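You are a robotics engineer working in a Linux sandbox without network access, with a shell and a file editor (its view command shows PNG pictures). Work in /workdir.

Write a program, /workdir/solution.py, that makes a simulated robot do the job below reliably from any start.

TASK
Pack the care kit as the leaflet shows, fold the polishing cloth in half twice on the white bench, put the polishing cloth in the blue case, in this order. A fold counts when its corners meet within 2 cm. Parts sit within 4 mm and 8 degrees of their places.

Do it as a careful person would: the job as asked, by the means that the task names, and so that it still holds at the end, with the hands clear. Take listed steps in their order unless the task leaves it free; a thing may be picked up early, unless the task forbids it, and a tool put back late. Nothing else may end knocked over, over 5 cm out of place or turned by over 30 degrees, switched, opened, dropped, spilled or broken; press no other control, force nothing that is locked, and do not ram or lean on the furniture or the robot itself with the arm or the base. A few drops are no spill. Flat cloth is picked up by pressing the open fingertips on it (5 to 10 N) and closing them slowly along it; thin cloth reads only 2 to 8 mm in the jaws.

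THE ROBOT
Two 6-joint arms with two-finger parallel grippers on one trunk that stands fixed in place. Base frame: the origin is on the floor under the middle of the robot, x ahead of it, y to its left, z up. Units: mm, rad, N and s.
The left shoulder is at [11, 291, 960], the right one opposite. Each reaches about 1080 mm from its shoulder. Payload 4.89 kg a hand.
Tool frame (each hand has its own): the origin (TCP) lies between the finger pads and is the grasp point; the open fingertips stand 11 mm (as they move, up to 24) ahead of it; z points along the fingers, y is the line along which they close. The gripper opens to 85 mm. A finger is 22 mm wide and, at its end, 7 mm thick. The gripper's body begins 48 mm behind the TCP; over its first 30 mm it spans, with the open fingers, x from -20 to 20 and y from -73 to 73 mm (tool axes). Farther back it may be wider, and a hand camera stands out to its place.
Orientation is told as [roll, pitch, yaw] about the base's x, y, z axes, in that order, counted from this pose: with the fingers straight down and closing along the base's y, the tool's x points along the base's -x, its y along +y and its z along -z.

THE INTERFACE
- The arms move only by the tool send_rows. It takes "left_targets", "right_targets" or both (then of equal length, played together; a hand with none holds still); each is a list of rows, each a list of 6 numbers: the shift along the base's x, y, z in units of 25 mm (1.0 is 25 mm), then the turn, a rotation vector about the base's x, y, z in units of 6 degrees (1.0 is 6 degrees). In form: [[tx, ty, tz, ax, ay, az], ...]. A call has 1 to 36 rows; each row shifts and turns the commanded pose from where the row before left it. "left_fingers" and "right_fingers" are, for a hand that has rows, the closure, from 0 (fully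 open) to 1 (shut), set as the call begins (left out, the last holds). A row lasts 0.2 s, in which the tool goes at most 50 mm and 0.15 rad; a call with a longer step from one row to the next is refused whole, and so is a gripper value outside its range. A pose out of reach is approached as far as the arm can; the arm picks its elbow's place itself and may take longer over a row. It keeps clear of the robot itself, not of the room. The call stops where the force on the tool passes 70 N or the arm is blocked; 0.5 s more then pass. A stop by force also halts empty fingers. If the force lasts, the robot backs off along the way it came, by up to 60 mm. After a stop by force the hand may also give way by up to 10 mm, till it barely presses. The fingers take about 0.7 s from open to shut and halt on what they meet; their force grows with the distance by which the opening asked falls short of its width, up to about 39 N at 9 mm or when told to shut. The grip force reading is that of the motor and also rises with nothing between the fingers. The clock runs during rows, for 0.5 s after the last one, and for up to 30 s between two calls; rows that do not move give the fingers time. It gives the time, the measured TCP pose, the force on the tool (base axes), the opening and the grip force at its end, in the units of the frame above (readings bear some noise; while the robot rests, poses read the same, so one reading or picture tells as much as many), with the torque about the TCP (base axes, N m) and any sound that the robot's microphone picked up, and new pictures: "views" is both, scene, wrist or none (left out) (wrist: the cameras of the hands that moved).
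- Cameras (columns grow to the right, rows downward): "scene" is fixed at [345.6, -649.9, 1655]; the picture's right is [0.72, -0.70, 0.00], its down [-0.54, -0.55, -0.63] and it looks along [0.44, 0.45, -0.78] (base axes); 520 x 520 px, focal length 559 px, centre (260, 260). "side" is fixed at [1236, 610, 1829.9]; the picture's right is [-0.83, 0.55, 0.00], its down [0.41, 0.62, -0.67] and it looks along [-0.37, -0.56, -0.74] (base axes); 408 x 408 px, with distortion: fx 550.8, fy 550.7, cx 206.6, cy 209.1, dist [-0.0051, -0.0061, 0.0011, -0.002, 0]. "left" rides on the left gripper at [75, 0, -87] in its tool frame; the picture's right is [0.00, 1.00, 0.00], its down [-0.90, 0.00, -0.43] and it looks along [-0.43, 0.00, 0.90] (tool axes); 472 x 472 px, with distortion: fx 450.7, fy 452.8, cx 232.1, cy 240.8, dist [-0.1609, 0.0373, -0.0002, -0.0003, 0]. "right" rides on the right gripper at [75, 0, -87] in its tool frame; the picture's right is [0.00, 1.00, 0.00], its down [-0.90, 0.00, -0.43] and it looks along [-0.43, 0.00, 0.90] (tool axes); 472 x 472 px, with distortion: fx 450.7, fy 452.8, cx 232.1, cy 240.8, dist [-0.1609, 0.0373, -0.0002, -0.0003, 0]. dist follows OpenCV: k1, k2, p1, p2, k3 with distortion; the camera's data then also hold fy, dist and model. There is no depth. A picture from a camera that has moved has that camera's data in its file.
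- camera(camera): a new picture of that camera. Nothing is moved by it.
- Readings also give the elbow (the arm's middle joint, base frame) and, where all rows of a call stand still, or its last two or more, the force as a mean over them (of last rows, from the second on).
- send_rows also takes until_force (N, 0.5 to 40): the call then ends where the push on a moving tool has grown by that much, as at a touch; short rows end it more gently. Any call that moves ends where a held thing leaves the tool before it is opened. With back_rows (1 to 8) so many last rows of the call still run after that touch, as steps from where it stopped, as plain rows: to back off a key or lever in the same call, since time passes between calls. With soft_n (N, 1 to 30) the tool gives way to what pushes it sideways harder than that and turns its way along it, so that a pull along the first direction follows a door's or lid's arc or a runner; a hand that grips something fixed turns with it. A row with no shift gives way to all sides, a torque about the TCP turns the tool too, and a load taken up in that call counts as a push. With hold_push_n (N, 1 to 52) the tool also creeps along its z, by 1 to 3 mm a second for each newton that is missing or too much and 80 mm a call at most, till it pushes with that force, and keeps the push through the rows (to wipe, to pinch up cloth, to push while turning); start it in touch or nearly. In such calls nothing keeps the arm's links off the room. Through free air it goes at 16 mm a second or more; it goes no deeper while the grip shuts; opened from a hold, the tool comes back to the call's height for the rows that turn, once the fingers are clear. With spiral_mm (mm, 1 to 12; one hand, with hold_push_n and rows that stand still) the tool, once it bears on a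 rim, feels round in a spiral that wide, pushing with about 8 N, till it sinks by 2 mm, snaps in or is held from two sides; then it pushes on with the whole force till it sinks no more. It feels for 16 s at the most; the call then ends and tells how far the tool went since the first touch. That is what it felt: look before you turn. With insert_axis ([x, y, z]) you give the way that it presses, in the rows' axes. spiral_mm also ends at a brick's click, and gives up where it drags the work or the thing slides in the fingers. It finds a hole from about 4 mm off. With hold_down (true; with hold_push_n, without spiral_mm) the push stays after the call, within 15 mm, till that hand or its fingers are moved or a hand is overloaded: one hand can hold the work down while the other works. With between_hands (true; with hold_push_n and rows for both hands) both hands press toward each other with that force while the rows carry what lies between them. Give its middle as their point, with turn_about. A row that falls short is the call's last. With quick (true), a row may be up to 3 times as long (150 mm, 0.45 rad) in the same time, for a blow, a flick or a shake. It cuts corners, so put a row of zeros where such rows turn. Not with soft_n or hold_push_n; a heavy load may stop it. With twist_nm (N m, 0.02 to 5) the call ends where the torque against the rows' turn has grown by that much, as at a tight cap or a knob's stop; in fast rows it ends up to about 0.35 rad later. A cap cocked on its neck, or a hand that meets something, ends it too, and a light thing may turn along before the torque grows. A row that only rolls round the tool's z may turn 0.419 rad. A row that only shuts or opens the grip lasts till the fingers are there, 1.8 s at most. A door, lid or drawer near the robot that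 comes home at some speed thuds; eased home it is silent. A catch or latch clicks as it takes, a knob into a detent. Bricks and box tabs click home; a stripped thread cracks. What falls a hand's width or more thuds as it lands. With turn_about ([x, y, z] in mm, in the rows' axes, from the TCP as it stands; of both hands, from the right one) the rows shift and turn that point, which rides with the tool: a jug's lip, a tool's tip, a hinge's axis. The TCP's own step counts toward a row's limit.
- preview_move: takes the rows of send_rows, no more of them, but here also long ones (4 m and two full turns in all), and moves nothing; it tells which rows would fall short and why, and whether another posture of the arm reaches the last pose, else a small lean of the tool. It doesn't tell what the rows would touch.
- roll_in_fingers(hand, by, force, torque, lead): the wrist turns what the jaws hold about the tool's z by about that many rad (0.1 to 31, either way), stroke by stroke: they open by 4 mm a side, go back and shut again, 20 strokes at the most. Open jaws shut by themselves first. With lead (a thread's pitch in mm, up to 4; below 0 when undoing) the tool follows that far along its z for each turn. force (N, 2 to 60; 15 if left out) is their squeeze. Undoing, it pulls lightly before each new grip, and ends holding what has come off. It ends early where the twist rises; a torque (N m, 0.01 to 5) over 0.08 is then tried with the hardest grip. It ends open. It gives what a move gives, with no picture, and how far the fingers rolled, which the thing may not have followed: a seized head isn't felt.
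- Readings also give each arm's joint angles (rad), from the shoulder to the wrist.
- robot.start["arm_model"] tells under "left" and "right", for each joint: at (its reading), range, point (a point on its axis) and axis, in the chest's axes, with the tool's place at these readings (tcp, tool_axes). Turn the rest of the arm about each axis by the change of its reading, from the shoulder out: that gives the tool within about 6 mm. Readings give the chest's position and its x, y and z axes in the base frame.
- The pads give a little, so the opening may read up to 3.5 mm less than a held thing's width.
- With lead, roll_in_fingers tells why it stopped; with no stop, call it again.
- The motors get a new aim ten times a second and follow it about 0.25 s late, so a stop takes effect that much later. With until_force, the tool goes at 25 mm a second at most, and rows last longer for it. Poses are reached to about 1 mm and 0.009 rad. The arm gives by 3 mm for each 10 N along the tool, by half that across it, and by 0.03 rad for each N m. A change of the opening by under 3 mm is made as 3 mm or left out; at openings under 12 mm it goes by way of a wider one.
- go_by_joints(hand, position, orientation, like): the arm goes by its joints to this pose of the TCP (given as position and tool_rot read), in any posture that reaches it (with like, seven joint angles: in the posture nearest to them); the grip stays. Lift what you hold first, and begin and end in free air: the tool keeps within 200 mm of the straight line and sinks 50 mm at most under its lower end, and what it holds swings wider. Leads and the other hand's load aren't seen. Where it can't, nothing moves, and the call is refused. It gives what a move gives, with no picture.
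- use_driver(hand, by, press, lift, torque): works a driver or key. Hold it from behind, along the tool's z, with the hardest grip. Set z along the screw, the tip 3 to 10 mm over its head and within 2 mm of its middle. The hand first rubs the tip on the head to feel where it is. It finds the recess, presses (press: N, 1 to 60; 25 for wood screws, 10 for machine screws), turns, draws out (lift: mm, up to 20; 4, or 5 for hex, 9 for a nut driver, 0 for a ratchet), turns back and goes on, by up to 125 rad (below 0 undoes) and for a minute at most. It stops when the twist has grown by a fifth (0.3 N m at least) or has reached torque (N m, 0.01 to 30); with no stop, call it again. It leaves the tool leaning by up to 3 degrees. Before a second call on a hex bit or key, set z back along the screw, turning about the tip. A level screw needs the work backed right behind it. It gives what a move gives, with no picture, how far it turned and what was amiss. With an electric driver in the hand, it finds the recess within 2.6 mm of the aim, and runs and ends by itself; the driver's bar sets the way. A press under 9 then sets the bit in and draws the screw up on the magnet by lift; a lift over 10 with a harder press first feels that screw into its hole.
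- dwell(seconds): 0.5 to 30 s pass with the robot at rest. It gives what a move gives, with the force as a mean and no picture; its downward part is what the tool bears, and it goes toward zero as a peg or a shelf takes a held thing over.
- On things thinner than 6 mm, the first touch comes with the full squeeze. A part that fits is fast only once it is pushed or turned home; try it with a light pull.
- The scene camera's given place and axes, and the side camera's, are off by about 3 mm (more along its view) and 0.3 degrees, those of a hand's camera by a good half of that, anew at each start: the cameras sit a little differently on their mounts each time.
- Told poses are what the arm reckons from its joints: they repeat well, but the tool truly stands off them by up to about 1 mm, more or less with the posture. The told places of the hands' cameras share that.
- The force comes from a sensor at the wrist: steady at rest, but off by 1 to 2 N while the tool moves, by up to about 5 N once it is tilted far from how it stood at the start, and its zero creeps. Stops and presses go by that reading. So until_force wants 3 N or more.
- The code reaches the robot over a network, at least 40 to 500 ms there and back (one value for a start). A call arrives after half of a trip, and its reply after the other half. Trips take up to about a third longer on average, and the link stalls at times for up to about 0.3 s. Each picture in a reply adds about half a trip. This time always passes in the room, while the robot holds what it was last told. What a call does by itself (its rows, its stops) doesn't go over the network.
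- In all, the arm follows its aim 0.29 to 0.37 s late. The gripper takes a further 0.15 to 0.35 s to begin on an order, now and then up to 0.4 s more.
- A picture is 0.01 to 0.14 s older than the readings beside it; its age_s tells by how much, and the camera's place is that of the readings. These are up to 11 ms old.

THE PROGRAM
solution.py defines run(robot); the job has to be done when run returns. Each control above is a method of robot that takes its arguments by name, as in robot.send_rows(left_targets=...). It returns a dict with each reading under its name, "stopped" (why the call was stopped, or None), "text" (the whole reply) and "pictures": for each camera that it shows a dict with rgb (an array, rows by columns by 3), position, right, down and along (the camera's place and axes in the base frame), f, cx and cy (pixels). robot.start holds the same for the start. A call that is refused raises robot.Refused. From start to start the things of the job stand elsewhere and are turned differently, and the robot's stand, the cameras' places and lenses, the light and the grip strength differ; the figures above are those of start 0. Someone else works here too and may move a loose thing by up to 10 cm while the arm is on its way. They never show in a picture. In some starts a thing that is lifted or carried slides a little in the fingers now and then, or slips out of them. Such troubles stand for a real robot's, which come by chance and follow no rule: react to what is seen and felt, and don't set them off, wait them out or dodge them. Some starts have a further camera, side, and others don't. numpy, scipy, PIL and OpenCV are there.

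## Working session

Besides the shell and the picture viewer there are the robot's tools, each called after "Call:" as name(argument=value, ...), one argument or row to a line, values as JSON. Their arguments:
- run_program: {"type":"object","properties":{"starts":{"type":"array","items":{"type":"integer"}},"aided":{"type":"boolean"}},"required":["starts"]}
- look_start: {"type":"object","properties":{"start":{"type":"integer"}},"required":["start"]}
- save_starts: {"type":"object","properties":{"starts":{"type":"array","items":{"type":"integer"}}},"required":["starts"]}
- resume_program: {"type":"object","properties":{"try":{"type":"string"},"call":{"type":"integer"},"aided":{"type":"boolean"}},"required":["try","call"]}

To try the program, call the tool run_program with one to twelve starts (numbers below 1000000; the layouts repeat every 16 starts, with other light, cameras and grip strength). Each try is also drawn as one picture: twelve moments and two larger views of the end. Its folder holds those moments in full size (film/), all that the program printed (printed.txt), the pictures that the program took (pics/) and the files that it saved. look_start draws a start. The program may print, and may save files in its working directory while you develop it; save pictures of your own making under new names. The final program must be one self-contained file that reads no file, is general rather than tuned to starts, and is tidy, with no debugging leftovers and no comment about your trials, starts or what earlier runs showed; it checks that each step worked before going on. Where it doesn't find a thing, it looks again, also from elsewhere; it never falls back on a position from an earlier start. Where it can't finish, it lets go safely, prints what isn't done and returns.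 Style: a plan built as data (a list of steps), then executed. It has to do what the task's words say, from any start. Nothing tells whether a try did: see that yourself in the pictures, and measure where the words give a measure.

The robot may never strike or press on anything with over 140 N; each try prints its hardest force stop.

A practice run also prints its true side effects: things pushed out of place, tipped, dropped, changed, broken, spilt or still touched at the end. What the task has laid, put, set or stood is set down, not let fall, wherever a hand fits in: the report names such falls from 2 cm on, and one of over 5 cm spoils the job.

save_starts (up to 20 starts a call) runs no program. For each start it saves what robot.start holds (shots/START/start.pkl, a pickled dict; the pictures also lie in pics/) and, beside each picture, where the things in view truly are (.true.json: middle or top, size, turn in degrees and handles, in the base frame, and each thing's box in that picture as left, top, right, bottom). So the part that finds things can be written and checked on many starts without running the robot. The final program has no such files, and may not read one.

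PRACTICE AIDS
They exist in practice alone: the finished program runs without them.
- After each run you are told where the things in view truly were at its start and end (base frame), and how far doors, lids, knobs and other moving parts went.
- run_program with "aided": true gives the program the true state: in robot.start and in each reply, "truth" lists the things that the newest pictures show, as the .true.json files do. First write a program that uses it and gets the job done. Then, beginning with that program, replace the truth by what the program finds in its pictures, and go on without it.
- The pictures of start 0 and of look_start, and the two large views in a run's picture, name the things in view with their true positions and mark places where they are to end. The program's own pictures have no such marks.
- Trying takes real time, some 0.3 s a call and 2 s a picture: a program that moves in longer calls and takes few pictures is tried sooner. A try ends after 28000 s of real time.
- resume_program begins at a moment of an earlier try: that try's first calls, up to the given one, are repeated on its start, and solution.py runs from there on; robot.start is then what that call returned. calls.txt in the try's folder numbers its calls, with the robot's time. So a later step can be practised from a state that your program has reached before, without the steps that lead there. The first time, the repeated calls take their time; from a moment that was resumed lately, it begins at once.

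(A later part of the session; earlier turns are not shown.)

```bash
cd /workdir && cat src/d_pack.py | head -520
```

```text
# ---------------------------------------------------------------- what the robot knows

PACKER = "right"
TRAVEL = BENCH + 135
PARKED = {"left": np.array([400.0, 450.0, 1050.0]), "right": np.array([400.0, -480.0, 1050.0])}
LOOKOUTS = [[(380, -430, 0.12), (360, -130, 0.12), (640, -110, 0.05), (660, -400, 0.0)],
            [(330, -280, -0.1), (520, -640, 0.0), (560, -260, 0.2), (480, 80, 0.05)]]


class Cell:
    """The robot and what it has seen of the bench so far."""

    def __init__(self, robot):
        self.rig = Rig(robot)
        self.white = {}
        self.mount = {hand: np.zeros(6) for hand in HANDS}
        self.case = None
        self.edge = None
        self.cloth = None
        self.parts = {}
        self.packed = []

    def look(self, hand):
        self.rig.stay([hand], views="wrist")
        picture = self.rig.reply["pictures"][hand]
        view = View(picture, self.white.setdefault(hand, bench_colour(picture)), self.mount[hand])
        view.hide_fingers(*self.rig.pose(hand), self.rig.opening(hand))
        return view

    def travel(self, hand, p, axes, opening=None):
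        """Goes to a pose over the top of everything on the bench."""
        rig = self.rig
        if rig.aim[hand][0][2] < TRAVEL - 1:
            rig.move(hand, at(rig.aim[hand][0], TRAVEL))
        arrived = rig.move(hand, at(p, max(p[2], TRAVEL)), axes, opening=opening)
        return arrived and (p[2] >= TRAVEL or rig.move(hand, p, axes))

    def park(self, hand):
        self.travel(hand, PARKED[hand], tool())

    def look_at(self, hand, target, distance, yaw=0.0, lean=0.0, opening=None):
        """A picture of a point; yaw counts from the outward direction, and the hand leans to reach."""
        reach = self.rig.reach[hand]
        for more in np.arange(0, 0.9, 0.1):
            p, axes = aimed(target, distance + 100 * more, reach.outward(target) + yaw, lean + more)
            if min(reach.slack(p, axes), reach.slack(at(p, max(p[2], TRAVEL)), axes)) > 0:
                break
            yaw *= 0.8
        self.travel(hand, p, axes, opening)
        return self.look(hand)

    def ground(self, xy):
        """The height of what lies under a place: the bench, or the case's floor or insert."""
        local = self.case.local(xy)
        if (np.abs(local) > CASE_HALF).any():
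            return BENCH
        return INSERT_TOP if local[1] > INSERT_FROM else CASE_FLOOR

    def seat(self, part):
        return Sighting(at(self.case.hole(part), CASE_FLOOR), turn(self.case.yaw * UP))

    def others(self, part):
        return [(other, self.seat(other) if other in self.packed else self.parts[other])
                for other in KIT if other is not part and (other in self.packed or other in self.parts)]

    def unpacked(self):
        return [part for part in KIT if part not in self.packed]


def hide_part(view, part, sighting):
    for z0, r0, z1, r1, _, _ in part.bands:
        view.hide(sighting.foot + np.vstack([ring(r0 + 1, z0), ring(r1 + 1, z1)]) @ sighting.axes.T, 1)


def best_sighting(cell, views, part, enough):
    """The place of a loose part on which the pictures agree best, toppled unless it stands clearly enough; or None."""
    taken = [seen.foot[:2] for other, seen in cell.others(part) if other in cell.packed or seen.score > 0.7]
    best = Sighting(None, None, score=0.45)
    for postures in (STANDING, TOPPLED):
        for view in views:
            for found in sightings(view, part, postures, cell.ground):
                middle = found.along(part.height / 2)
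                if any(dist(middle[:2], xy) < 20 for xy in taken):
                    continue
                elsewhere = [fit_part(other, part, found, 8.0, ROUGH).score for other in views
                             if other is not view and other.shows(middle)]
                found.score = 0.6 * found.score + 0.4 * max(0.3, *elsewhere or [0.5]) - 0.04 * (not found.upright)
                best = max(best, found, key=lambda sighting: sighting.score)
        if best.score > enough:
            break
    dbg('best', part.name, best.foot, best.score)  # dev
    return best if best.foot is not None else None


def survey(cell, wanted, earlier=()):
    """Looks over the bench for the case and the loose parts, from more places if one is missing."""
    views = list(earlier)
    for lookouts in LOOKOUTS:
        for x, y, lean in lookouts:
            cell.travel(PACKER, np.array([x, y, BENCH + 360.0]), tool(0, lean), MAX_OPENING)
            views.append(cell.look(PACKER))
        case = find_case(views, cell.unpacked(), cell.case)
        if case is None:
            continue
        if cell.case is None or not case.agrees(cell.case):
            cell.case = case
        found = {part: best_sighting(cell, views, part, 0.6) for part in cell.unpacked()}
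        cell.parts = {part: sighting for part, sighting in found.items() if sighting}
        if all(part in cell.parts and cell.parts[part].score > 0.55 for part in wanted):
            break
    if cell.case is None:
        raise Trouble("the blue case was not found")


def calibrate(cell):
    """Looks at the row of holes from all round, for its exact place and for the camera's mount."""
    for _ in range(3):
        middle = at(cell.case.place(0, HOLE_ROW), INSERT_TOP)
        views = [cell.look_at(PACKER, middle, distance, yaw, lean) for yaw, distance, lean in
                 ((-1.5, 300, -0.1), (-1.5, 215, 0), (0, 215, 0), (1.5, 215, 0), (1.5, 300, -0.1))]
        result = calibrate_mount(views, cell.case)
        if result:
            cell.mount[PACKER], cell.case = result
            return
        cell.case = None
        survey(cell, KIT, views)
    raise Trouble("the holes of the case were not found")


def follow_case(cell):
    """Makes sure of the case's place, and finds it anew if it has been moved."""
    holes = cell.unpacked()
    for yaw, distance in ((0.0, 480), (0.9, 520), (-0.9, 560)):
        case = find_case([cell.look_at(PACKER, at(cell.case.xy, BENCH), distance, yaw, -0.2)], holes, cell.case)
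        dbg('follow', case and (case.xy - cell.case.xy, wrap(case.yaw - cell.case.yaw)))  # dev
        if case is None:
            continue
        if case.agrees(cell.case):
            case = cell.case
        if holes:
            view = cell.look_at(PACKER, at(case.hole(holes[len(holes) // 2]), INSERT_TOP), 260, yaw, -0.2)
            case, support = fit_case(view, case, holes)
        if not holes or support > 0.5:
            cell.case = case
            return
    raise Trouble("the blue case was lost from sight")


# ---------------------------------------------------------------- planning a grasp

@dataclass
class Grip:
    """A held part's foot and axes in the tool frame, and its width between the fingers."""
    foot: np.ndarray
    axes: np.ndarray
    width: float

    @classmethod
    def between(cls, pose, sighting, width):
        return cls(pose[1].T @ (sighting.foot - pose[0]), pose[1].T @ sighting.axes, width)

    def part_at(self, pose):
        return Sighting(pose[0] + pose[1] @ self.foot, pose[1] @ self.axes)

    def tool_for(self, sighting):
        axes = sighting.axes @ self.axes.T
        return sighting.foot - axes @ self.foot, axes


@lru_cache
def hand_points(opening):
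    """Points on the fingers, the gripper's body and its camera, in the tool frame."""
    def box(*spans):
        return np.stack(np.meshgrid(*[np.linspace(a, b, n) for a, b, n in spans]), -1).reshape(-1, 3)

    inner, tip = opening / 2, tip_ahead(opening)
    finger = np.vstack([box((-11, 11, 5), (inner, inner + 8, 2), (tip - 36, tip, 5)),
                        box((-16, 16, 5), (inner + 3, inner + 26, 4), (-48, tip - 40, 3))])
    return np.vstack([finger, finger * [1, -1, 1], box((-36, 36, 7), (-36, 36, 7), (-110, -50, 2)),
                      box((-20, 20, 4), (-73, 73, 13), (-78, -48, 2)), box((40, 102, 6), (-26, 26, 5), (-115, -66, 3)),
                      box((-72, -40, 3), (-16, 16, 3), (-115, -70, 2))])


def clearance(cell, part, points):
    """The least gap between points and the bench, the case and the other parts."""
    local = cell.case.local(points)
    outside = (np.abs(local) - CASE_HALF).max(-1)
    z = points[:, 2]
    gaps = [z - BENCH + 4, np.maximum(np.abs(outside + 2.5) - 2.5, z - CASE_RIM + 2), np.maximum(outside, z - CASE_FLOOR + 4),
            np.maximum(np.maximum(outside, INSERT_FROM - local[:, 1]), z - INSERT_TOP + 2)]
    for other, sighting in cell.others(part):
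        own = (points - sighting.foot) @ sighting.axes
        gaps.append(np.maximum(np.hypot(own[:, 0], own[:, 1]) - other.radius,
                               np.abs(own[:, 2] - other.height / 2) - other.height / 2))
    return float(np.min(gaps))


def pose_cost(cell, part, pose, opening):
    """How awkward a pose of the packing hand is; infinite if out of reach or too close to something."""
    reach, (p, axes) = cell.rig.reach[PACKER], pose
    if min(reach.slack(p, axes), reach.slack(at(p, TRAVEL + 20), axes)) < 0:
        return math.inf
    gap = clearance(cell, part, p + hand_points(opening) @ axes.T)
    return math.inf if gap < 1.5 else 12 / gap + 0.25 * reach.joints(p, axes)[2] ** 2


def grip_at(sighting, lowest, axes, width):
    """The grip with these tool axes that has the lower edge of the fingertips level with a point."""
    p = lowest + UP * (np.abs(axes[2]) @ [11, width / 2 + 8, 8]) - axes[:, 2] * (tip_ahead(width) - 8)
    return Grip.between((p, axes), sighting, width)


def toppled_grips(part, sighting, depth, lean, roll=0.0):
    """Grips across a toppled part, the fingertips up to a depth under its axis and leaning towards its foot."""
    footward, point = bearing(-sighting.axes[:, 2]), sighting.along(0.65 * part.height)
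    lowest = at(point, max(point[2] - depth, sighting.level + 3))
    return [grip_at(sighting, lowest, turn(roll * sighting.axes[:, 2]) @ tool(footward + flip, lean, footward), part.width)
            for flip in (0, math.pi)]


def grip_choices(part, sighting):
    """Grips on a part, in groups from the plainest on. The last take it by its ends, as beside a wall."""
    if sighting.upright:
        yaws = np.arange(6) * math.pi / 3 + math.pi / 6 if part.hexagonal else np.arange(24) * math.pi / 12
        return [[grip_at(sighting, sighting.along(part.tips), tool(sighting.yaw + yaw, lean), part.width) for yaw in yaws]
                for lean in (0.0, 0.12, 0.24, 0.36, 0.5)]
    slants = [(lean, 0.0) for lean in (0.0, 0.3, 0.66, 0.9, 0.78, -0.3, -0.55)]
    slants += [(lean, roll) for lean in (0.0, 0.3, -0.3) for roll in (0.3, -0.3)]
    groups = [toppled_grips(part, sighting, depth, *slant) for depth in (14, 9) for slant in slants]
    axis, middle = sighting.axes[:, 2], sighting.along(part.height / 2) - 6 * UP
    across, length = bearing(axis) + math.pi / 2, part.height * math.hypot(*axis[:2]) + part.width * abs(axis[2])
    return groups + [[grip_at(sighting, middle + at(aside * heading(across), 0), tool(across + flip, lean, across), length)
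                      for flip in (0, math.pi) for aside in (0, 4, -4)] for lean in (0.0, 0.3, -0.3)]


def turned_seats(cell, part):
    """The ways in which a part may sit in its hole, each with a price for straying from the leaflet."""
    seat = cell.seat(part)
    if part.hexagonal:
        turns = [(k * math.pi / 3, 0.0) for k in range(6)]
    elif part.symmetry == 1:
        turns = [(0.0, 0.0), (math.pi, 20.0)]
    else:
        turns = [(k * math.pi / 12, 0.0) for k in range(24)]
    return [(Sighting(seat.foot, turn(angle * UP) @ seat.axes), price) for angle, price in turns]


def spare_places(cell, part, postures):
    """Where a part may wait on the case's free floor for a better grasp."""
    return [(resting(part, cell.case.place(x, FLOOR_MIDDLE + y), CASE_FLOOR, axes), math.hypot(x, y) / 50)
            for x in (-55, 0, 55) for y in (-40, 0, 40) for axes in postures]


def standing_places(cell, part):
    return spare_places(cell, part, [turn(k * math.pi / 6 * UP) for k in range(12)])


def lying_places(cell, part):
    """Those from which the part can be stood up."""
    return [(place, price) for place, price in spare_places(cell, part, LYING[::2])
            if any(pose_cost(cell, part, grip.tool_for(place), part.width + 18) < 3
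                   for lean in (0.66, 0.9) for grip in toppled_grips(part, place, 14, lean))]


def best_placing(cell, part, grip, goals):
    """The cost and the goal of the easiest way to set a held part down."""
    return min(((price + pose_cost(cell, part, grip.tool_for(goal), grip.width + 8), goal) for goal, price in goals),
               key=lambda option: option[0], default=(math.inf, None))


def plan_grasp(cell, part, sighting, goals):
    """The grip and the opening with which to take a part to one of the goals; None if none will do."""
    for group in grip_choices(part, sighting):
        least, plan = math.inf, None
        for grip in group:
            for spare, price in ((18, 0.0), (10, 1.0)):
                opening = min(grip.width + spare, MAX_OPENING)
                cost = price + pose_cost(cell, part, grip.tool_for(sighting), opening)
                if cost < least:
                    cost += best_placing(cell, part, grip, goals)[0]
                if cost < least:
                    least, plan = cost, (grip, opening)
        if plan:
            return plan
    return None


# ---------------------------------------------------------------- packing a part

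def approach_part(cell, part):
    """A close look at a loose part and its neighbours; more if in doubt, and a search if it is no longer there."""
    def look(sighting, distance, yaw, lean):
        return cell.look_at(PACKER, at(sighting.along(part.height / 2), BENCH + 15), distance, yaw, lean, MAX_OPENING)

    for _ in range(5):
        if part in cell.parts:
            guess = cell.parts.pop(part)
            view = look(guess, 240, 0.0, 0.1)
            found = guess.upright and guess.score > 0 and refine_part(view, part, guess, 25.0)
            dbg('close', part.name, found and (found.foot, found.score))  # dev
            if not (found and found.score > 0.7):
                around = [look(guess, 380, yaw, 0.2) for yaw in (-0.9, 0.9)]
                found = best_sighting(cell, [view] + around, part, 0.85)
                if found:
                    view = look(found, 240, 0.0, 0.1)
                    found = (refine_part(view, part, found, 20.0) if found.upright else
                             fit_part(view, part, refine_toppled([view] + around, part, found), 15.0))
                    dbg('again', found.foot, np.degrees(np.arccos(found.axes[2, 2])), found.score)  # dev
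            if found and found.score > 0.4:
                for other in cell.unpacked():
                    near = [seen for seen in sightings(view, other, STANDING, cell.ground) if seen.score > 0.72]
                    if near:
                        cell.parts[other] = max(near, key=lambda seen: seen.score)
                cell.parts[part] = replace(found, score=0.0)
                return found
        survey(cell, [part])
    raise Trouble(f"the {part.name} was not found")


def take(cell, part, sighting, grip, opening):
    """Closes the fingers on a part. Gives the true grip, or None if the part was not where it had been."""
    rig = cell.rig
    rise = UP * ((part.height - part.tips if sighting.upright else part.width) + 14)
    p, axes = grip.tool_for(sighting)
    cell.travel(PACKER, p + rise, axes, opening)
    if sighting.upright:
        close = refine_part(cell.look(PACKER), part, sighting, 6.0)
        dbg('pre', close.foot - sighting.foot, close.score, np.degrees(wrap(close.yaw - sighting.yaw, math.pi / 3)))  # dev
        if close.score < 0.45 or dist(close.foot, sighting.foot) > 6:
            return None
        swing = wrap(close.yaw - sighting.yaw, math.pi / 3) if part.hexagonal else 0.0
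        p, axes = grip.tool_for(Sighting(close.foot, turn(swing * UP) @ sighting.axes))
        sighting = close
    rig.move(PACKER, p + rise * 0.8, axes)
    if not rig.move(PACKER, p, axes, 5.0, until_force=6.0):
        dbg('touch', rig.pose(PACKER)[0] - p, rig.reply['stopped'][:30] if rig.reply['stopped'] else None)  # dev
        rig.shift(PACKER, rise)
        return None
    if sighting.upright:
        last = fit_part(cell.look(PACKER), part, sighting, 5.0)
        dbg('at', last.foot - sighting.foot, last.score, rig.pose(PACKER)[0] - p)  # dev
        if last.score < 0.4 or dist(last.foot, sighting.foot) > 3:
            return None
        sighting = replace(sighting, foot=(last.foot + sighting.foot) / 2)
    rig.stay([PACKER], 1, {PACKER: 0.0})
    dbg('width', rig.opening(PACKER) - grip.width, rig.reply['right_gripper_force'], rig.force(PACKER))  # dev
    if not -4.5 < rig.opening(PACKER) - grip.width < (1.5 if sighting.upright else 5.0):
        rig.stay([PACKER], 1, {PACKER: opening})
        return None
    true = Grip.between(rig.pose(PACKER), sighting, grip.width)
    true.foot[1] = grip.foot[1]
    return true


def holds(cell):
    return cell.rig.shut[PACKER] and cell.rig.opening(PACKER) > 12


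def carry(cell, part, grip, goal, above):
    """Takes a held part, no higher than needed, to a height above a goal. Tells whether it is still held."""
    rig = cell.rig
    start, end = rig.aim[PACKER], grip.tool_for(goal)
    outside = np.vstack([ring(part.radius + 4, z, 12) for z in (0, part.height)])
    body = np.vstack([hand_points(grip.width), grip.foot + outside @ grip.axes.T])
    offset = start[0][2] - grip.part_at(start).foot[2]
    for level in np.arange(CASE_RIM + 14, BENCH + 130, 8.0):
        ends = (at(start[0], level + offset), start[1]), (at(end[0], level + offset), end[1])
        way = rig.sweep(PACKER, *ends)[0]
        if all(clearance(cell, part, p + body @ axes.T) > 11 for p, axes in map(way, np.linspace(0, 1, 40))):
            break
    for p, axes in (*ends, (end[0] + UP * above, end[1])):
        if not rig.move(PACKER, p, axes, 30.0) and holds(cell):
            dbg('carry', rig.reply['stopped'], rig.opening(PACKER))  # dev
            rig.move(PACKER, p, axes, 30.0)
        if not holds(cell):
            return False
    return True


def steer(cell, grip, foot):
    """Brings the foot of a held part to a point, trimming off what the arm falls short by."""
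    rig = cell.rig
    for _ in range(2):
        error = foot - grip.part_at(rig.pose(PACKER)).foot
        if np.hypot(*error[:2]) < 0.6 and abs(error[2]) < 1.5:
            break
        rig.shift(PACKER, error, 15.0)


def review_grip(cell, part, grip):
    """Looks at the held part, which may have slid down in the fingers. Gives the grip and the picture."""
    view = cell.look(PACKER)
    pose = cell.rig.pose(PACKER)
    held = grip.part_at(pose)
    fits = [fit_part(view, part, Sighting(held.foot - UP * drop, held.axes), 4.0, 3.0) for drop in np.arange(-4, 26)]
    seen = max(fits, key=lambda fit: fit.score - 0.1 * dist(fit.foot[:2], held.foot[:2]))
    dbg('held', seen.foot - held.foot, seen.score)  # dev
    if seen.score > 0.35 and abs(seen.foot[2] - held.foot[2]) > 1.5:
        grip = Grip.between(pose, Sighting(at(held.foot, seen.foot[2]), held.axes), grip.width)
    for other, sighting in cell.others(part) + [(part, grip.part_at(pose))]:
        hide_part(view, other, sighting)
    return grip, view


def insert(cell, part, grip):
    """Takes a held part to its hole and lowers it in. Tells whether it stands on the case's floor."""
    rig = cell.rig
    depth = lambda: grip.part_at(rig.pose(PACKER)).foot[2] - CASE_FLOOR
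    for attempt in range(3):
        cost, goal = best_placing(cell, part, grip, turned_seats(cell, part))
        if cost == math.inf or not carry(cell, part, grip, goal, INSERT_TOP - CASE_FLOOR + 28):
            return False
        grip, view = review_grip(cell, part, grip)
        dev_held(cell, part, grip, view)  # dev
        case, support = fit_case(view, cell.case, cell.unpacked(), (4.0, 2.0))
        dbg('hole', case.hole(part) - cell.case.hole(part), support)  # dev
        if support > 0.3 or attempt > 0:
            steer(cell, grip, at(case.hole(part) if support > 0.3 else goal.foot, INSERT_TOP + 4))
            rig.shift(PACKER, -UP * (depth() + 2), 2.5, until_force=4.0)
            dbg('down', depth(), bool(rig.reply['stopped']), rig.force(PACKER))  # dev
            if depth() > 3 and holds(cell):
                grip, _ = review_grip(cell, part, grip)
            if depth() > 6 and holds(cell):
                rig.stay([PACKER], 4, hold_push_n=8.0, spiral_mm=4.0, insert_axis=[0, 0, -1])
                dbg('spiral', depth())  # dev
            if depth() <= 6 or not holds(cell):
                return True
            rig.shift(PACKER, UP * 25, 12.0)
        follow_case(cell)
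    return False


def set_aside(cell, part, grip, places):
    """Sets a held part down on the case's free floor."""
    cost, goal = best_placing(cell, part, grip, places)
    if cost == math.inf:
        raise Trouble(f"there is no place to set the {part.name} down")
    if carry(cell, part, grip, goal, 30.0):
        cell.rig.shift(PACKER, -UP * 34, 2.5, until_force=4.0)
        dbg('aside', grip.part_at(cell.rig.pose(PACKER)).foot - goal.foot, bool(cell.rig.reply['stopped']))  # dev


def release(cell, part, grip):
    rig = cell.rig
    rig.stay([PACKER], 1, {PACKER: grip.width + 8})
    rig.shift(PACKER, UP * (part.height - part.tips + 12), 12.0)


def look_at_row(cell, part, aside=0.0):
    """A slanting picture of a part's hole from across the row."""
    hole = at(cell.case.hole(part), INSERT_TOP + 12)
    across = wrap(cell.case.yaw + math.pi / 2 - cell.rig.reach[PACKER].outward(hole), math.pi)
    return cell.look_at(PACKER, hole, 250, across + aside, 0.25, MAX_OPENING)


def sits(cell, part, view):
    """Whether a part is in its hole, by this picture or else by those from other sides."""
    seat = cell.seat(part)

    def shown(view):
        seen = refine_part(view, part.sunk, seat, 6.0)
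        dbg('seated', seen.foot - seat.foot, seen.score, np.degrees(wrap(seen.yaw - seat.yaw, 2 * math.pi / max(part.symmetry, 1))))  # dev
        return seen.score > 0.4 and dist(seen.foot, seat.foot) < 3.5

    return shown(view) or any(shown(look_at_row(cell, part, aside)) for aside in (0.3, -0.5))


def pack(cell, part):
    """Puts one part into its hole, by way of the case's floor if it lies or is hard to get at."""
    for _ in range(8):
        sighting = approach_part(cell, part)
        for places in (turned_seats, standing_places, lying_places)[not sighting.upright:]:
            plan = plan_grasp(cell, part, sighting, places(cell, part))
            if plan:
                break
        else:
            raise Trouble(f"the {part.name} is out of reach")
        dbg(part.name, sighting.foot, sighting.score, tilt_and_yaw(plan[0].tool_for(sighting)[1]), plan[0].width, plan[1], places.__name__)  # dev
        grip = take(cell, part, sighting, *plan)
        if grip is None:
            continue
        if not (places is turned_seats and insert(cell, part, grip)) and holds(cell):
            set_aside(cell, part, grip, (standing_places if sighting.upright else places)(cell, part))
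        if not holds(cell): dbg('LOST', cell.rig.reply['stopped']); dev_truth(cell, part)  # dev
        cell.parts[part] = grip.part_at(cell.rig.pose(PACKER))
        release(cell, part, grip)
        if dist(cell.parts[part].foot[:2], cell.case.hole(part)) < 25 and sits(cell, part, cell.look(PACKER)):
            cell.packed.append(part)
            return
    raise Trouble(f"the {part.name} is not in its hole")


def check_kit(cell):
    """Looks along the packed row, and packs again what is not in its hole."""
    for parts in (KIT[:3], KIT[3:]):
        view = look_at_row(cell, parts[1])
        for part in parts:
            if not sits(cell, part, view):
                cell.packed.remove(part)
                cell.parts[part] = cell.seat(part)
                pack(cell, part)
```

```bash
cd /workdir && cat src/c_kit.py src/f_main.py
```

```text
# ---------------------------------------------------------------- the kit

BENCH = 740.0
CASE_HALF = np.array([135.0, 145.0])
CASE_FLOOR = BENCH + 4
CASE_RIM = BENCH + 24
INSERT_TOP = BENCH + 20
INSERT_FROM = 81.0
HOLE_ROW = 112.0
FLOOR_MIDDLE = -31.0


@dataclass(frozen=True)
class Part:
    """A part's bands are (bottom z, radius, top z, radius, colour, sides), from the bottom up."""
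    name: str
    hole_x: float
    hole: float
    width: float
    tips: float
    symmetry: int
    bands: tuple

    @property
    def height(self):
        return self.bands[-1][2]

    @property
    def radius(self):
        return max(band[1] for band in self.bands)

    @property
    def colours(self):
        return sorted({band[4] for band in self.bands} - {"pale"})

    @property
    def hexagonal(self):
        return self.symmetry == 6

    @property
    def sunk(self):
        """What shows of the part when it sits in its hole."""
        depth = INSERT_TOP - CASE_FLOOR
        return replace(self, bands=tuple((max(band[0], depth), *band[1:]) for band in self.bands if band[2] > depth))


KIT = (
    Part("glass cleaner bottle", -107.5, 32.0, 30.0, 22.0, 0,
         ((0, 14.6, 18.6, 14.6, "cyan", 36), (18.6, 14.6, 46.4, 14.6, "pale", 36), (46.4, 14.6, 54.6, 14.6, "cyan", 36),
          (54.6, 14.6, 62.8, 6.6, "cyan", 36), (62.8, 9, 76.5, 9, "pale", 36))),
    Part("brass gland", -64.5, 24.0, 26.0, 19.5, 6,
         ((0, 10.3, 18.2, 10.3, "yellow", 36), (18.2, 14.7, 22.5, 14.7, "yellow", 6), (22.5, 11, 29.4, 11, "yellow", 36),
          (29.4, 14.7, 39, 14.7, "yellow", 6), (39, 6.3, 39, 6.3, "black", 36))),
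    Part("grease tub", -21.5, 37.0, 36.0, 22.5, 1,
         ((0, 17.3, 30, 17.3, "pale", 36), (30, 18, 36.7, 18, "red", 36))),
    Part("stopping plug", 21.5, 21.0, 23.0, 18.5, 6,
         ((0, 9.2, 18.7, 9.2, "black", 36), (18.7, 13.2, 29.7, 13.2, "black", 6))),
    Part("drying capsule", 64.5, 28.0, 26.0, 20.0, 0,
         ((0, 11.9, 14.1, 11.9, "green", 36), (14.1, 11.9, 32.4, 11.9, "pale", 36), (32.4, 11.9, 35.1, 11.9, "green", 36),
          (35.1, 11.9, 42.5, 12.8, "pale", 36))),
    Part("touch-up paint pot", 107.5, 31.0, 29.5, 20.0, 0,
         ((0, 13.7, 16.2, 13.7, "amber", 36), (16.2, 13.7, 30.7, 13.7, "pale", 36), (30.7, 13.7, 35.9, 13.7, "amber", 36),
          (35.9, 15, 36, 15, "pale", 36), (38.3, 11.3, 38.3, 11.3, "amber", 36))),
)


@dataclass
class Sighting:
    """Where a part is: the middle of its foot, its axes, the level under it and how well pictures bear that out."""
    foot: np.ndarray
    axes: np.ndarray
    level: float = None
    score: float = 0.0

    @property
    def yaw(self):
        return bearing(self.axes[:, 0])

    @property
    def upright(self):
        return self.axes[2, 2] > 0.999

    def along(self, height):
        return self.foot + self.axes[:, 2] * height


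def slanted(tilt, count):
    """The axes of a part tipped by this angle, for so many directions."""
    return [turn(k * 2 * math.pi / count * UP) @ turn([tilt, 0, 0]) @ turn(math.pi / 6 * UP) for k in range(count)]


STANDING = [np.eye(3)]
LYING = slanted(math.pi / 2, 24)
TOPPLED = LYING + slanted(1.0, 16) + slanted(0.5, 8)
ROUGH = 6.0


def centred(part, middle, axes, level):
    return Sighting(middle - axes[:, 2] * part.height / 2, axes, level)


def resting(part, xy, level, axes):
    """A part that stands or lies on a level, with its middle over a place."""
    return centred(part, at(xy, level + max(part.height * axes[2, 2], part.width) / 2), axes, level)


def draw_part(view, part, sighting, margin):
    """How the part would look: the corner of a patch of the picture, and each colour's cover of it."""
    foot, axes = sighting.foot, sighting.axes
    outlines = [view.project(foot + np.vstack([ring(r0, z0, sides), ring(r1, z1, sides)]) @ axes.T)
                for z0, r0, z1, r1, _, sides in part.bands]
    everything = np.vstack(outlines)
    corner = np.floor(everything.min(0)).astype(int) - margin
    size = np.ceil(everything.max(0)).astype(int) + margin - corner
    if size.max() > 2 * len(view.rgb):
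        return corner, None
    fine = 3
    canvas = np.full(size[::-1] * fine, -1, np.int8)
    eye = (view.position - foot) @ axes[:, 2]
    for k in sorted(range(len(outlines)), key=lambda k: -abs((part.bands[k][0] + part.bands[k][2]) / 2 - eye)):
        colour = part.bands[k][4]
        hull = cv2.convexHull(np.int32(((outlines[k] - corner + 0.5) * fine - 0.5) * 16))
        cv2.fillConvexPoly(canvas, hull, part.colours.index(colour) if colour in part.colours else 9, shift=4)
    covers = {colour: canvas == k for k, colour in enumerate(part.colours)}
    if sighting.level == CASE_FLOOR:
        covers["not blue"] = canvas >= 0
    return corner, {colour: cv2.resize(np.float32(cover), tuple(size), interpolation=cv2.INTER_AREA)
                    for colour, cover in covers.items()}


def patch(image, corner, size):
    """A piece of an image, with zeros where it runs over the border."""
    shift = np.float32([[1, 0, -corner[0]], [0, 1, -corner[1]]])
    return cv2.warpAffine(image, shift, (int(size[0]), int(size[1])), flags=cv2.INTER_NEAREST)


def summit(scores):
    """The highest score, and its column and row to a fraction."""
    row, column = np.unravel_index(np.argmax(scores), scores.shape)
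    place = np.array([column, row], float)
    for axis, line in enumerate((scores[row], scores[:, column])):
        k = int(place[axis])
        if 0 < k < len(line) - 1:
            place[axis] += 0.5 * (line[k + 1] - line[k - 1]) / max(2 * line[k] - line[k - 1] - line[k + 1], 1e-9)
    return float(scores[row, column]), place


def match_part(view, part, sighting, reach, blur):
    """Slides the drawn part over the picture by up to reach (mm): the best score and the shift in pixels."""
    scale = view.scale(sighting.along(part.height / 2))
    sigma, reach = blur * scale, int(reach * scale) + 1
    corner, covers = draw_part(view, part, sighting, int(2.5 * sigma))
    if covers is None:
        return 0.0, np.zeros(2)
    around = np.float32(cv2.GaussianBlur(sum(covers.values()), (0, 0), sigma) > 0.08)
    size = np.array(around.shape[::-1]) + 2 * reach
    clear = patch(view.clear, corner - reach, size)
    agreed = seen = expected = whole = 0
    for name, cover in covers.items():
        image = patch(view.colour(name), corner - reach, size) * clear
        detail = (image - cv2.GaussianBlur(image, (0, 0), sigma)
                  / np.maximum(cv2.GaussianBlur(clear, (0, 0), sigma), 1e-3)) * clear
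        wanted = cover - cv2.GaussianBlur(cover, (0, 0), sigma)
        agreed += cv2.matchTemplate(detail, wanted, cv2.TM_CCORR)
        seen += cv2.matchTemplate(detail ** 2, around, cv2.TM_CCORR)
        expected += cv2.matchTemplate(clear, wanted ** 2, cv2.TM_CCORR)
        whole += float((wanted ** 2).sum())
    expected = np.maximum(expected, 0.6 * whole + 1e-6)
    score, place = summit(agreed / np.sqrt(expected * np.maximum(seen, 0.5 * expected)))
    return score, place - reach


def fit_part(view, part, guess, reach, blur=None):
    """Moves a sighting over its level to where the picture fits best. The blur (mm) tells how strictly."""
    sharp = guess.upright and guess.level != CASE_FLOOR
    score, shift = match_part(view, part, guess, reach, blur or (2.0 if sharp else ROUGH))
    middle = guess.along(0.7 * part.height)
    moved = at(view.locate(view.project(middle) + shift, middle[2]), middle[2])
    return replace(guess, foot=guess.foot + moved - middle, score=score)


def lid_text_yaw(view, part, foot):
    """The direction in which the two lines of text on a lid run; the upper line is the shorter."""
    steps = np.arange(-14, 14.1, 0.25)
    points = grid(steps, steps, part.height)
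    ink = ramp(view.sample(view.rgb[..., 1], foot + points), 0.4, 0.8) * (np.hypot(*points.T[:2]) < 14)
    xy, ink = points[..., :2].reshape(-1, 2), ink.ravel() + 1e-9
    xy = xy - np.average(xy, 0, ink)
    yaws = np.radians(np.arange(0, 180, 1.0))
    rows = [np.histogram(xy @ heading(yaw + math.pi / 2), 280, (-14, 14), weights=ink)[0] for yaw in yaws]
    yaw = yaws[np.argmax((ndimage.gaussian_filter1d(rows, 3.0, axis=1) ** 2).sum(1))]
    upper_is_longer = (ink * (xy @ heading(yaw)) ** 2) @ (xy @ heading(yaw + math.pi / 2)) > 0
    return yaw + math.pi * upper_is_longer


def refine_part(view, part, guess, reach):
    """The exact place and turn of a standing part from a close view."""
    best = fit_part(view, part, fit_part(view, part, guess, reach, ROUGH), 3.0)
    if part.hexagonal:
        yaws = np.radians(np.arange(0, 60, 5))
        scores = np.array([fit_part(view, part, replace(best, axes=turn(yaw * UP)), 2.0).score for yaw in yaws])
        best.axes = turn(np.angle(scores @ np.exp(6j * yaws)) / 6 * UP)
    best = fit_part(view, part, best, 2.0)
    if part.symmetry == 1:
        best.axes = turn(lid_text_yaw(view, part, best.foot) * UP)
    return best


def triangulate(views, part, guess, reach):
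    """Moves a sighting to where the lines of sight to its best fits meet."""
    middle = guess.along(part.height / 2)
    across, wanted, scores = [0.1 * np.eye(3)], [0.1 * middle], []
    for view in views:
        score, shift = match_part(view, part, guess, reach, ROUGH)
        ray = unit(view.axes @ view.rays([view.project(middle) + shift])[0])
        across.append(max(score, 0.0) ** 2 * (np.eye(3) - np.outer(ray, ray)))
        wanted.append(across[-1] @ view.position)
        scores.append(score)
    moved = np.linalg.lstsq(np.vstack(across), np.concatenate(wanted), rcond=None)[0]
    return replace(guess, foot=guess.foot + moved - middle, score=float(np.mean(scores)))


def refine_toppled(views, part, guess):
    """The place and slant of a toppled part on which several views agree best."""
    best = triangulate(views, part, triangulate(views, part, guess, 15.0), 4.0)
    for step in (0.24, 0.24, 0.12, 0.12, 0.12, 0.06, 0.06):
        middle, hinge = best.along(part.height / 2), unit(np.cross(UP, best.axes[:, 2]))
        tries = [centred(part, middle, turn(step * axis) @ best.axes, best.level) for axis in (UP, -UP, hinge, -hinge)]
        best = max((triangulate(views, part, seen, 6.0) for seen in tries + [best]), key=lambda fit: fit.score)
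    return best


def blobs(view, part):
    """Pixels around which there is about as much of the part's colour as the part has."""
    image = sum(view.colour(name) for name in part.colours[-1:]) * view.clear
    sigma = 7.0 * view.focal[0] / max(view.position[2] - BENCH, 100.0)
    response = cv2.GaussianBlur(image, (0, 0), 0.7 * sigma) - cv2.GaussianBlur(image, (0, 0), 2 * sigma)
    peaks = np.argwhere((response == ndimage.maximum_filter(response, int(3 * sigma))) & (response > 0.015))
    return [peak[::-1] for peak in sorted(peaks, key=lambda peak: -response[tuple(peak)])[:25]]


def sightings(view, part, postures, ground):
    """Every place in a picture at which the part might be resting in one of these postures."""
    found = []
    for pixel in blobs(view, part):
        xy = view.locate(pixel, BENCH + 20)
        if dist(xy, view.position[:2]) > 1.3 * (view.position[2] - BENCH):
            continue
        rough = max((fit_part(view, part, resting(part, xy, ground(xy), axes), 30.0, ROUGH) for axes in postures),
                    key=lambda fit: fit.score)
        if rough.score > 0.32:
            middle = rough.along(part.height / 2)
            level = ground(middle)
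            xy = view.locate(view.project(middle), middle[2] + level - rough.level)
            found.append(fit_part(view, part, resting(part, xy, level, rough.axes), 4.0, ROUGH))
    return found


class Case(Frame):
    """The case's middle and turn. Its row of holes runs along its x, on the side of its +y."""

    def hole(self, part):
        return self.place(part.hole_x, HOLE_ROW)

    def floor(self):
        """The middle of the free floor beside the insert."""
        return self.place(0.0, FLOOR_MIDDLE)

    def agrees(self, other):
        return dist(self.xy, other.xy) < 12 and abs(wrap(self.yaw - other.yaw)) < 0.08


def mosaic(views, name, points):
    """A colour's mean over the views that show each of the points, and whether any does."""
    total = sum(view.sample(view.colour(name) * view.clear, points) for view in views)
    count = sum(view.sample(view.clear, points) for view in views)
    return total / np.maximum(count, 1e-3), count > 0.5


def find_case(views, holes, was=None):
    """The blue tray with its pale insert and these empty holes, turned much as it was; None if no picture shows it."""
    step, half = 3.0, 72
    xs, ys = np.arange(100, 1400, step), np.arange(-1000, 700, step)
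    blue, seen = (np.float32(image) for image in mosaic(views, "blue", grid(xs, ys, BENCH + 16)))
    offsets = grid(*[np.arange(-half, half + 1) * step] * 2, 0)
    best = (0.0, None)
    for yaw in was.yaw + np.radians(np.arange(-44, 45, 2)) if was else np.radians(np.arange(0, 360, 3)):
        local = Case(np.zeros(2), yaw).local(offsets)
        pattern = np.float32((np.abs(local) < CASE_HALF).all(-1))
        pattern -= (np.abs(local) < CASE_HALF - 5).all(-1) & (local[..., 1] > INSERT_FROM)
        for part in holes:
            pattern += np.linalg.norm(local - [part.hole_x, HOLE_ROW], axis=-1) < part.hole / 2
        gain = 2 * cv2.matchTemplate(blue, pattern, cv2.TM_CCORR) - cv2.matchTemplate(seen, pattern, cv2.TM_CCORR)
        score, (column, row) = summit(gain / pattern.sum())
        if score > best[0]:
            best = (score, Case(np.array([xs[0] + (row + half) * step, ys[0] + (column + half) * step]), yaw))
    return best[1] if best[0] > 0.45 else None


def hole_rims(view, case, parts, reach):
    """For each of these parts' holes, the rays to where the pale insert begins around it."""
    rims = []
    offsets = np.arange(-reach, reach + 0.01, 0.2)
    spokes = ring(1.0, 0, 40)
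    for part in parts:
        centre = at(case.hole(part), INSERT_TOP)
        points = centre + spokes[:, None] * (part.hole / 2 + offsets)[None, :, None]
        slope = ndimage.gaussian_filter1d(view.sample(view.rgb[..., 0], points), 2.5, axis=1, order=1) * 5
        found = []
        for spoke, line, clear in zip(spokes, slope, view.sample(view.clear, points)):
            strength, (k, _) = summit(line[None] * (clear > 0.99))
            if strength > 0.1 and 1 < k < len(line) - 2 and clear[max(int(k) - 6, 0):int(k) + 7].min() > 0.99:
                found.append(centre + spoke * (part.hole / 2 - reach + 0.2 * k))
        if len(found) >= 8:
            rims.append((part, view.rays(view.project(np.array(found)))))
    return rims


def rim_errors(view, case, rims):
    return np.concatenate([np.zeros(0)] + [np.linalg.norm(view.meet(rays, INSERT_TOP) - case.hole(part), axis=1)
                                           - part.hole / 2 for part, rays in rims])


def fit_case(view, case, parts, reaches=(9.0, 4.0, 2.0)):
    """The case's exact pose from the rims of empty holes, and how many whole rims bear it out."""
    pivot = np.mean([part.hole_x for part in parts]), HOLE_ROW

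    def moved(change):
        turned = Case(np.zeros(2), case.yaw + change[2] / 100)
        return Case(case.place(*pivot) + change[:2] - turned.place(*pivot), turned.yaw)

    for reach in reaches:
        rims = hole_rims(view, case, parts, reach)
        if not rims:
            return case, 0.0
        case = moved(least_squares(lambda c: np.r_[rim_errors(view, moved(c), rims), 0.3 * c[2]], np.zeros(3),
                                   loss="cauchy", f_scale=reach / 5).x)
    return case, float((np.abs(rim_errors(view, case, rims)) < 0.7).sum() / 40)


def calibrate_mount(views, case):
    """How the hand camera really sits: the mount with which all views agree on the holes."""
    fits = [(view, *fit_case(view, case, KIT)) for view in views]
    sights = [(view, hole_rims(view, seen, KIT, 2.0)) for view, seen, support in fits if support > 1.5]
    if len(sights) < 3:
        return None

    def errors(values):
        pose = Case(case.xy + values[6:8], case.yaw + values[8] / 100)
        for view, _ in sights:
            view.remount(values[:6] * [1, 1, 1, 0.002, 0.002, 0.002])
        return np.concatenate([rim_errors(view, pose, rims) for view, rims in sights] + [values[:6] * 1.0])

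    values = least_squares(errors, np.zeros(9), loss="soft_l1", f_scale=1.0).x
    return values[:6] * [1, 1, 1, 0.002, 0.002, 0.002], Case(case.xy + values[6:8], case.yaw + values[8] / 100)


# ---------------------------------------------------------------- the job

def clear_view(cell):
    cell.rig.glide({hand: (PARKED[hand], tool()) for hand in HANDS})


def let_go(cell):
    """Sets down whatever the hands still hold, and takes them clear."""
    rig = cell.rig
    hands = [hand for hand in HANDS if rig.shut[hand]]
    if hands:
        short = max(40 - cell.edge.local(rig.aim[hand][0])[0] for hand in hands) if cell.edge else 0
        if short > 0:
            rig.glide({hand: (rig.aim[hand][0] + at(short * heading(cell.edge.yaw), 30), None) for hand in hands}, 15.0)
        rig.glide({hand: (at(rig.aim[hand][0], BENCH + 35), None) for hand in hands}, 5.0, until_force=5.0)
        rig.stay(hands, 5, {hand: min(rig.opening(hand) + 20, MAX_OPENING) for hand in hands})
        rise(cell, hands)
    for hand in HANDS:
        cell.park(hand)


PLAN = [
    ("clear the view of the bench", clear_view),
    ("find the case and the parts", survey, KIT),
    ("measure the holes of the case", calibrate),
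    *[(f"pack the {part.name}", pack, part) for part in KIT],
    ("check the packed kit", check_kit),
    ("find the edge of the bench", find_edge),
    ("fold the cloth in half", fold_once),
    ("fold the cloth in half again", fold_again),
    ("put the cloth in the case", stow_cloth),
]


def run(robot):
    cell = Cell(robot)
    for done, (name, step, *arguments) in enumerate(PLAN):
        try:
            step(cell, *arguments)
        except (Trouble, robot.Refused) as trouble:
            dbg('TROUBLE', name, str(trouble))  # dev
            print(f"Could not {name}: {trouble}.")
            print("Not done:", "; ".join(left[0] for left in PLAN[done:]))
            break
    else:
        print("The kit is packed, and the folded cloth is in the case.")
    let_go(cell)
```

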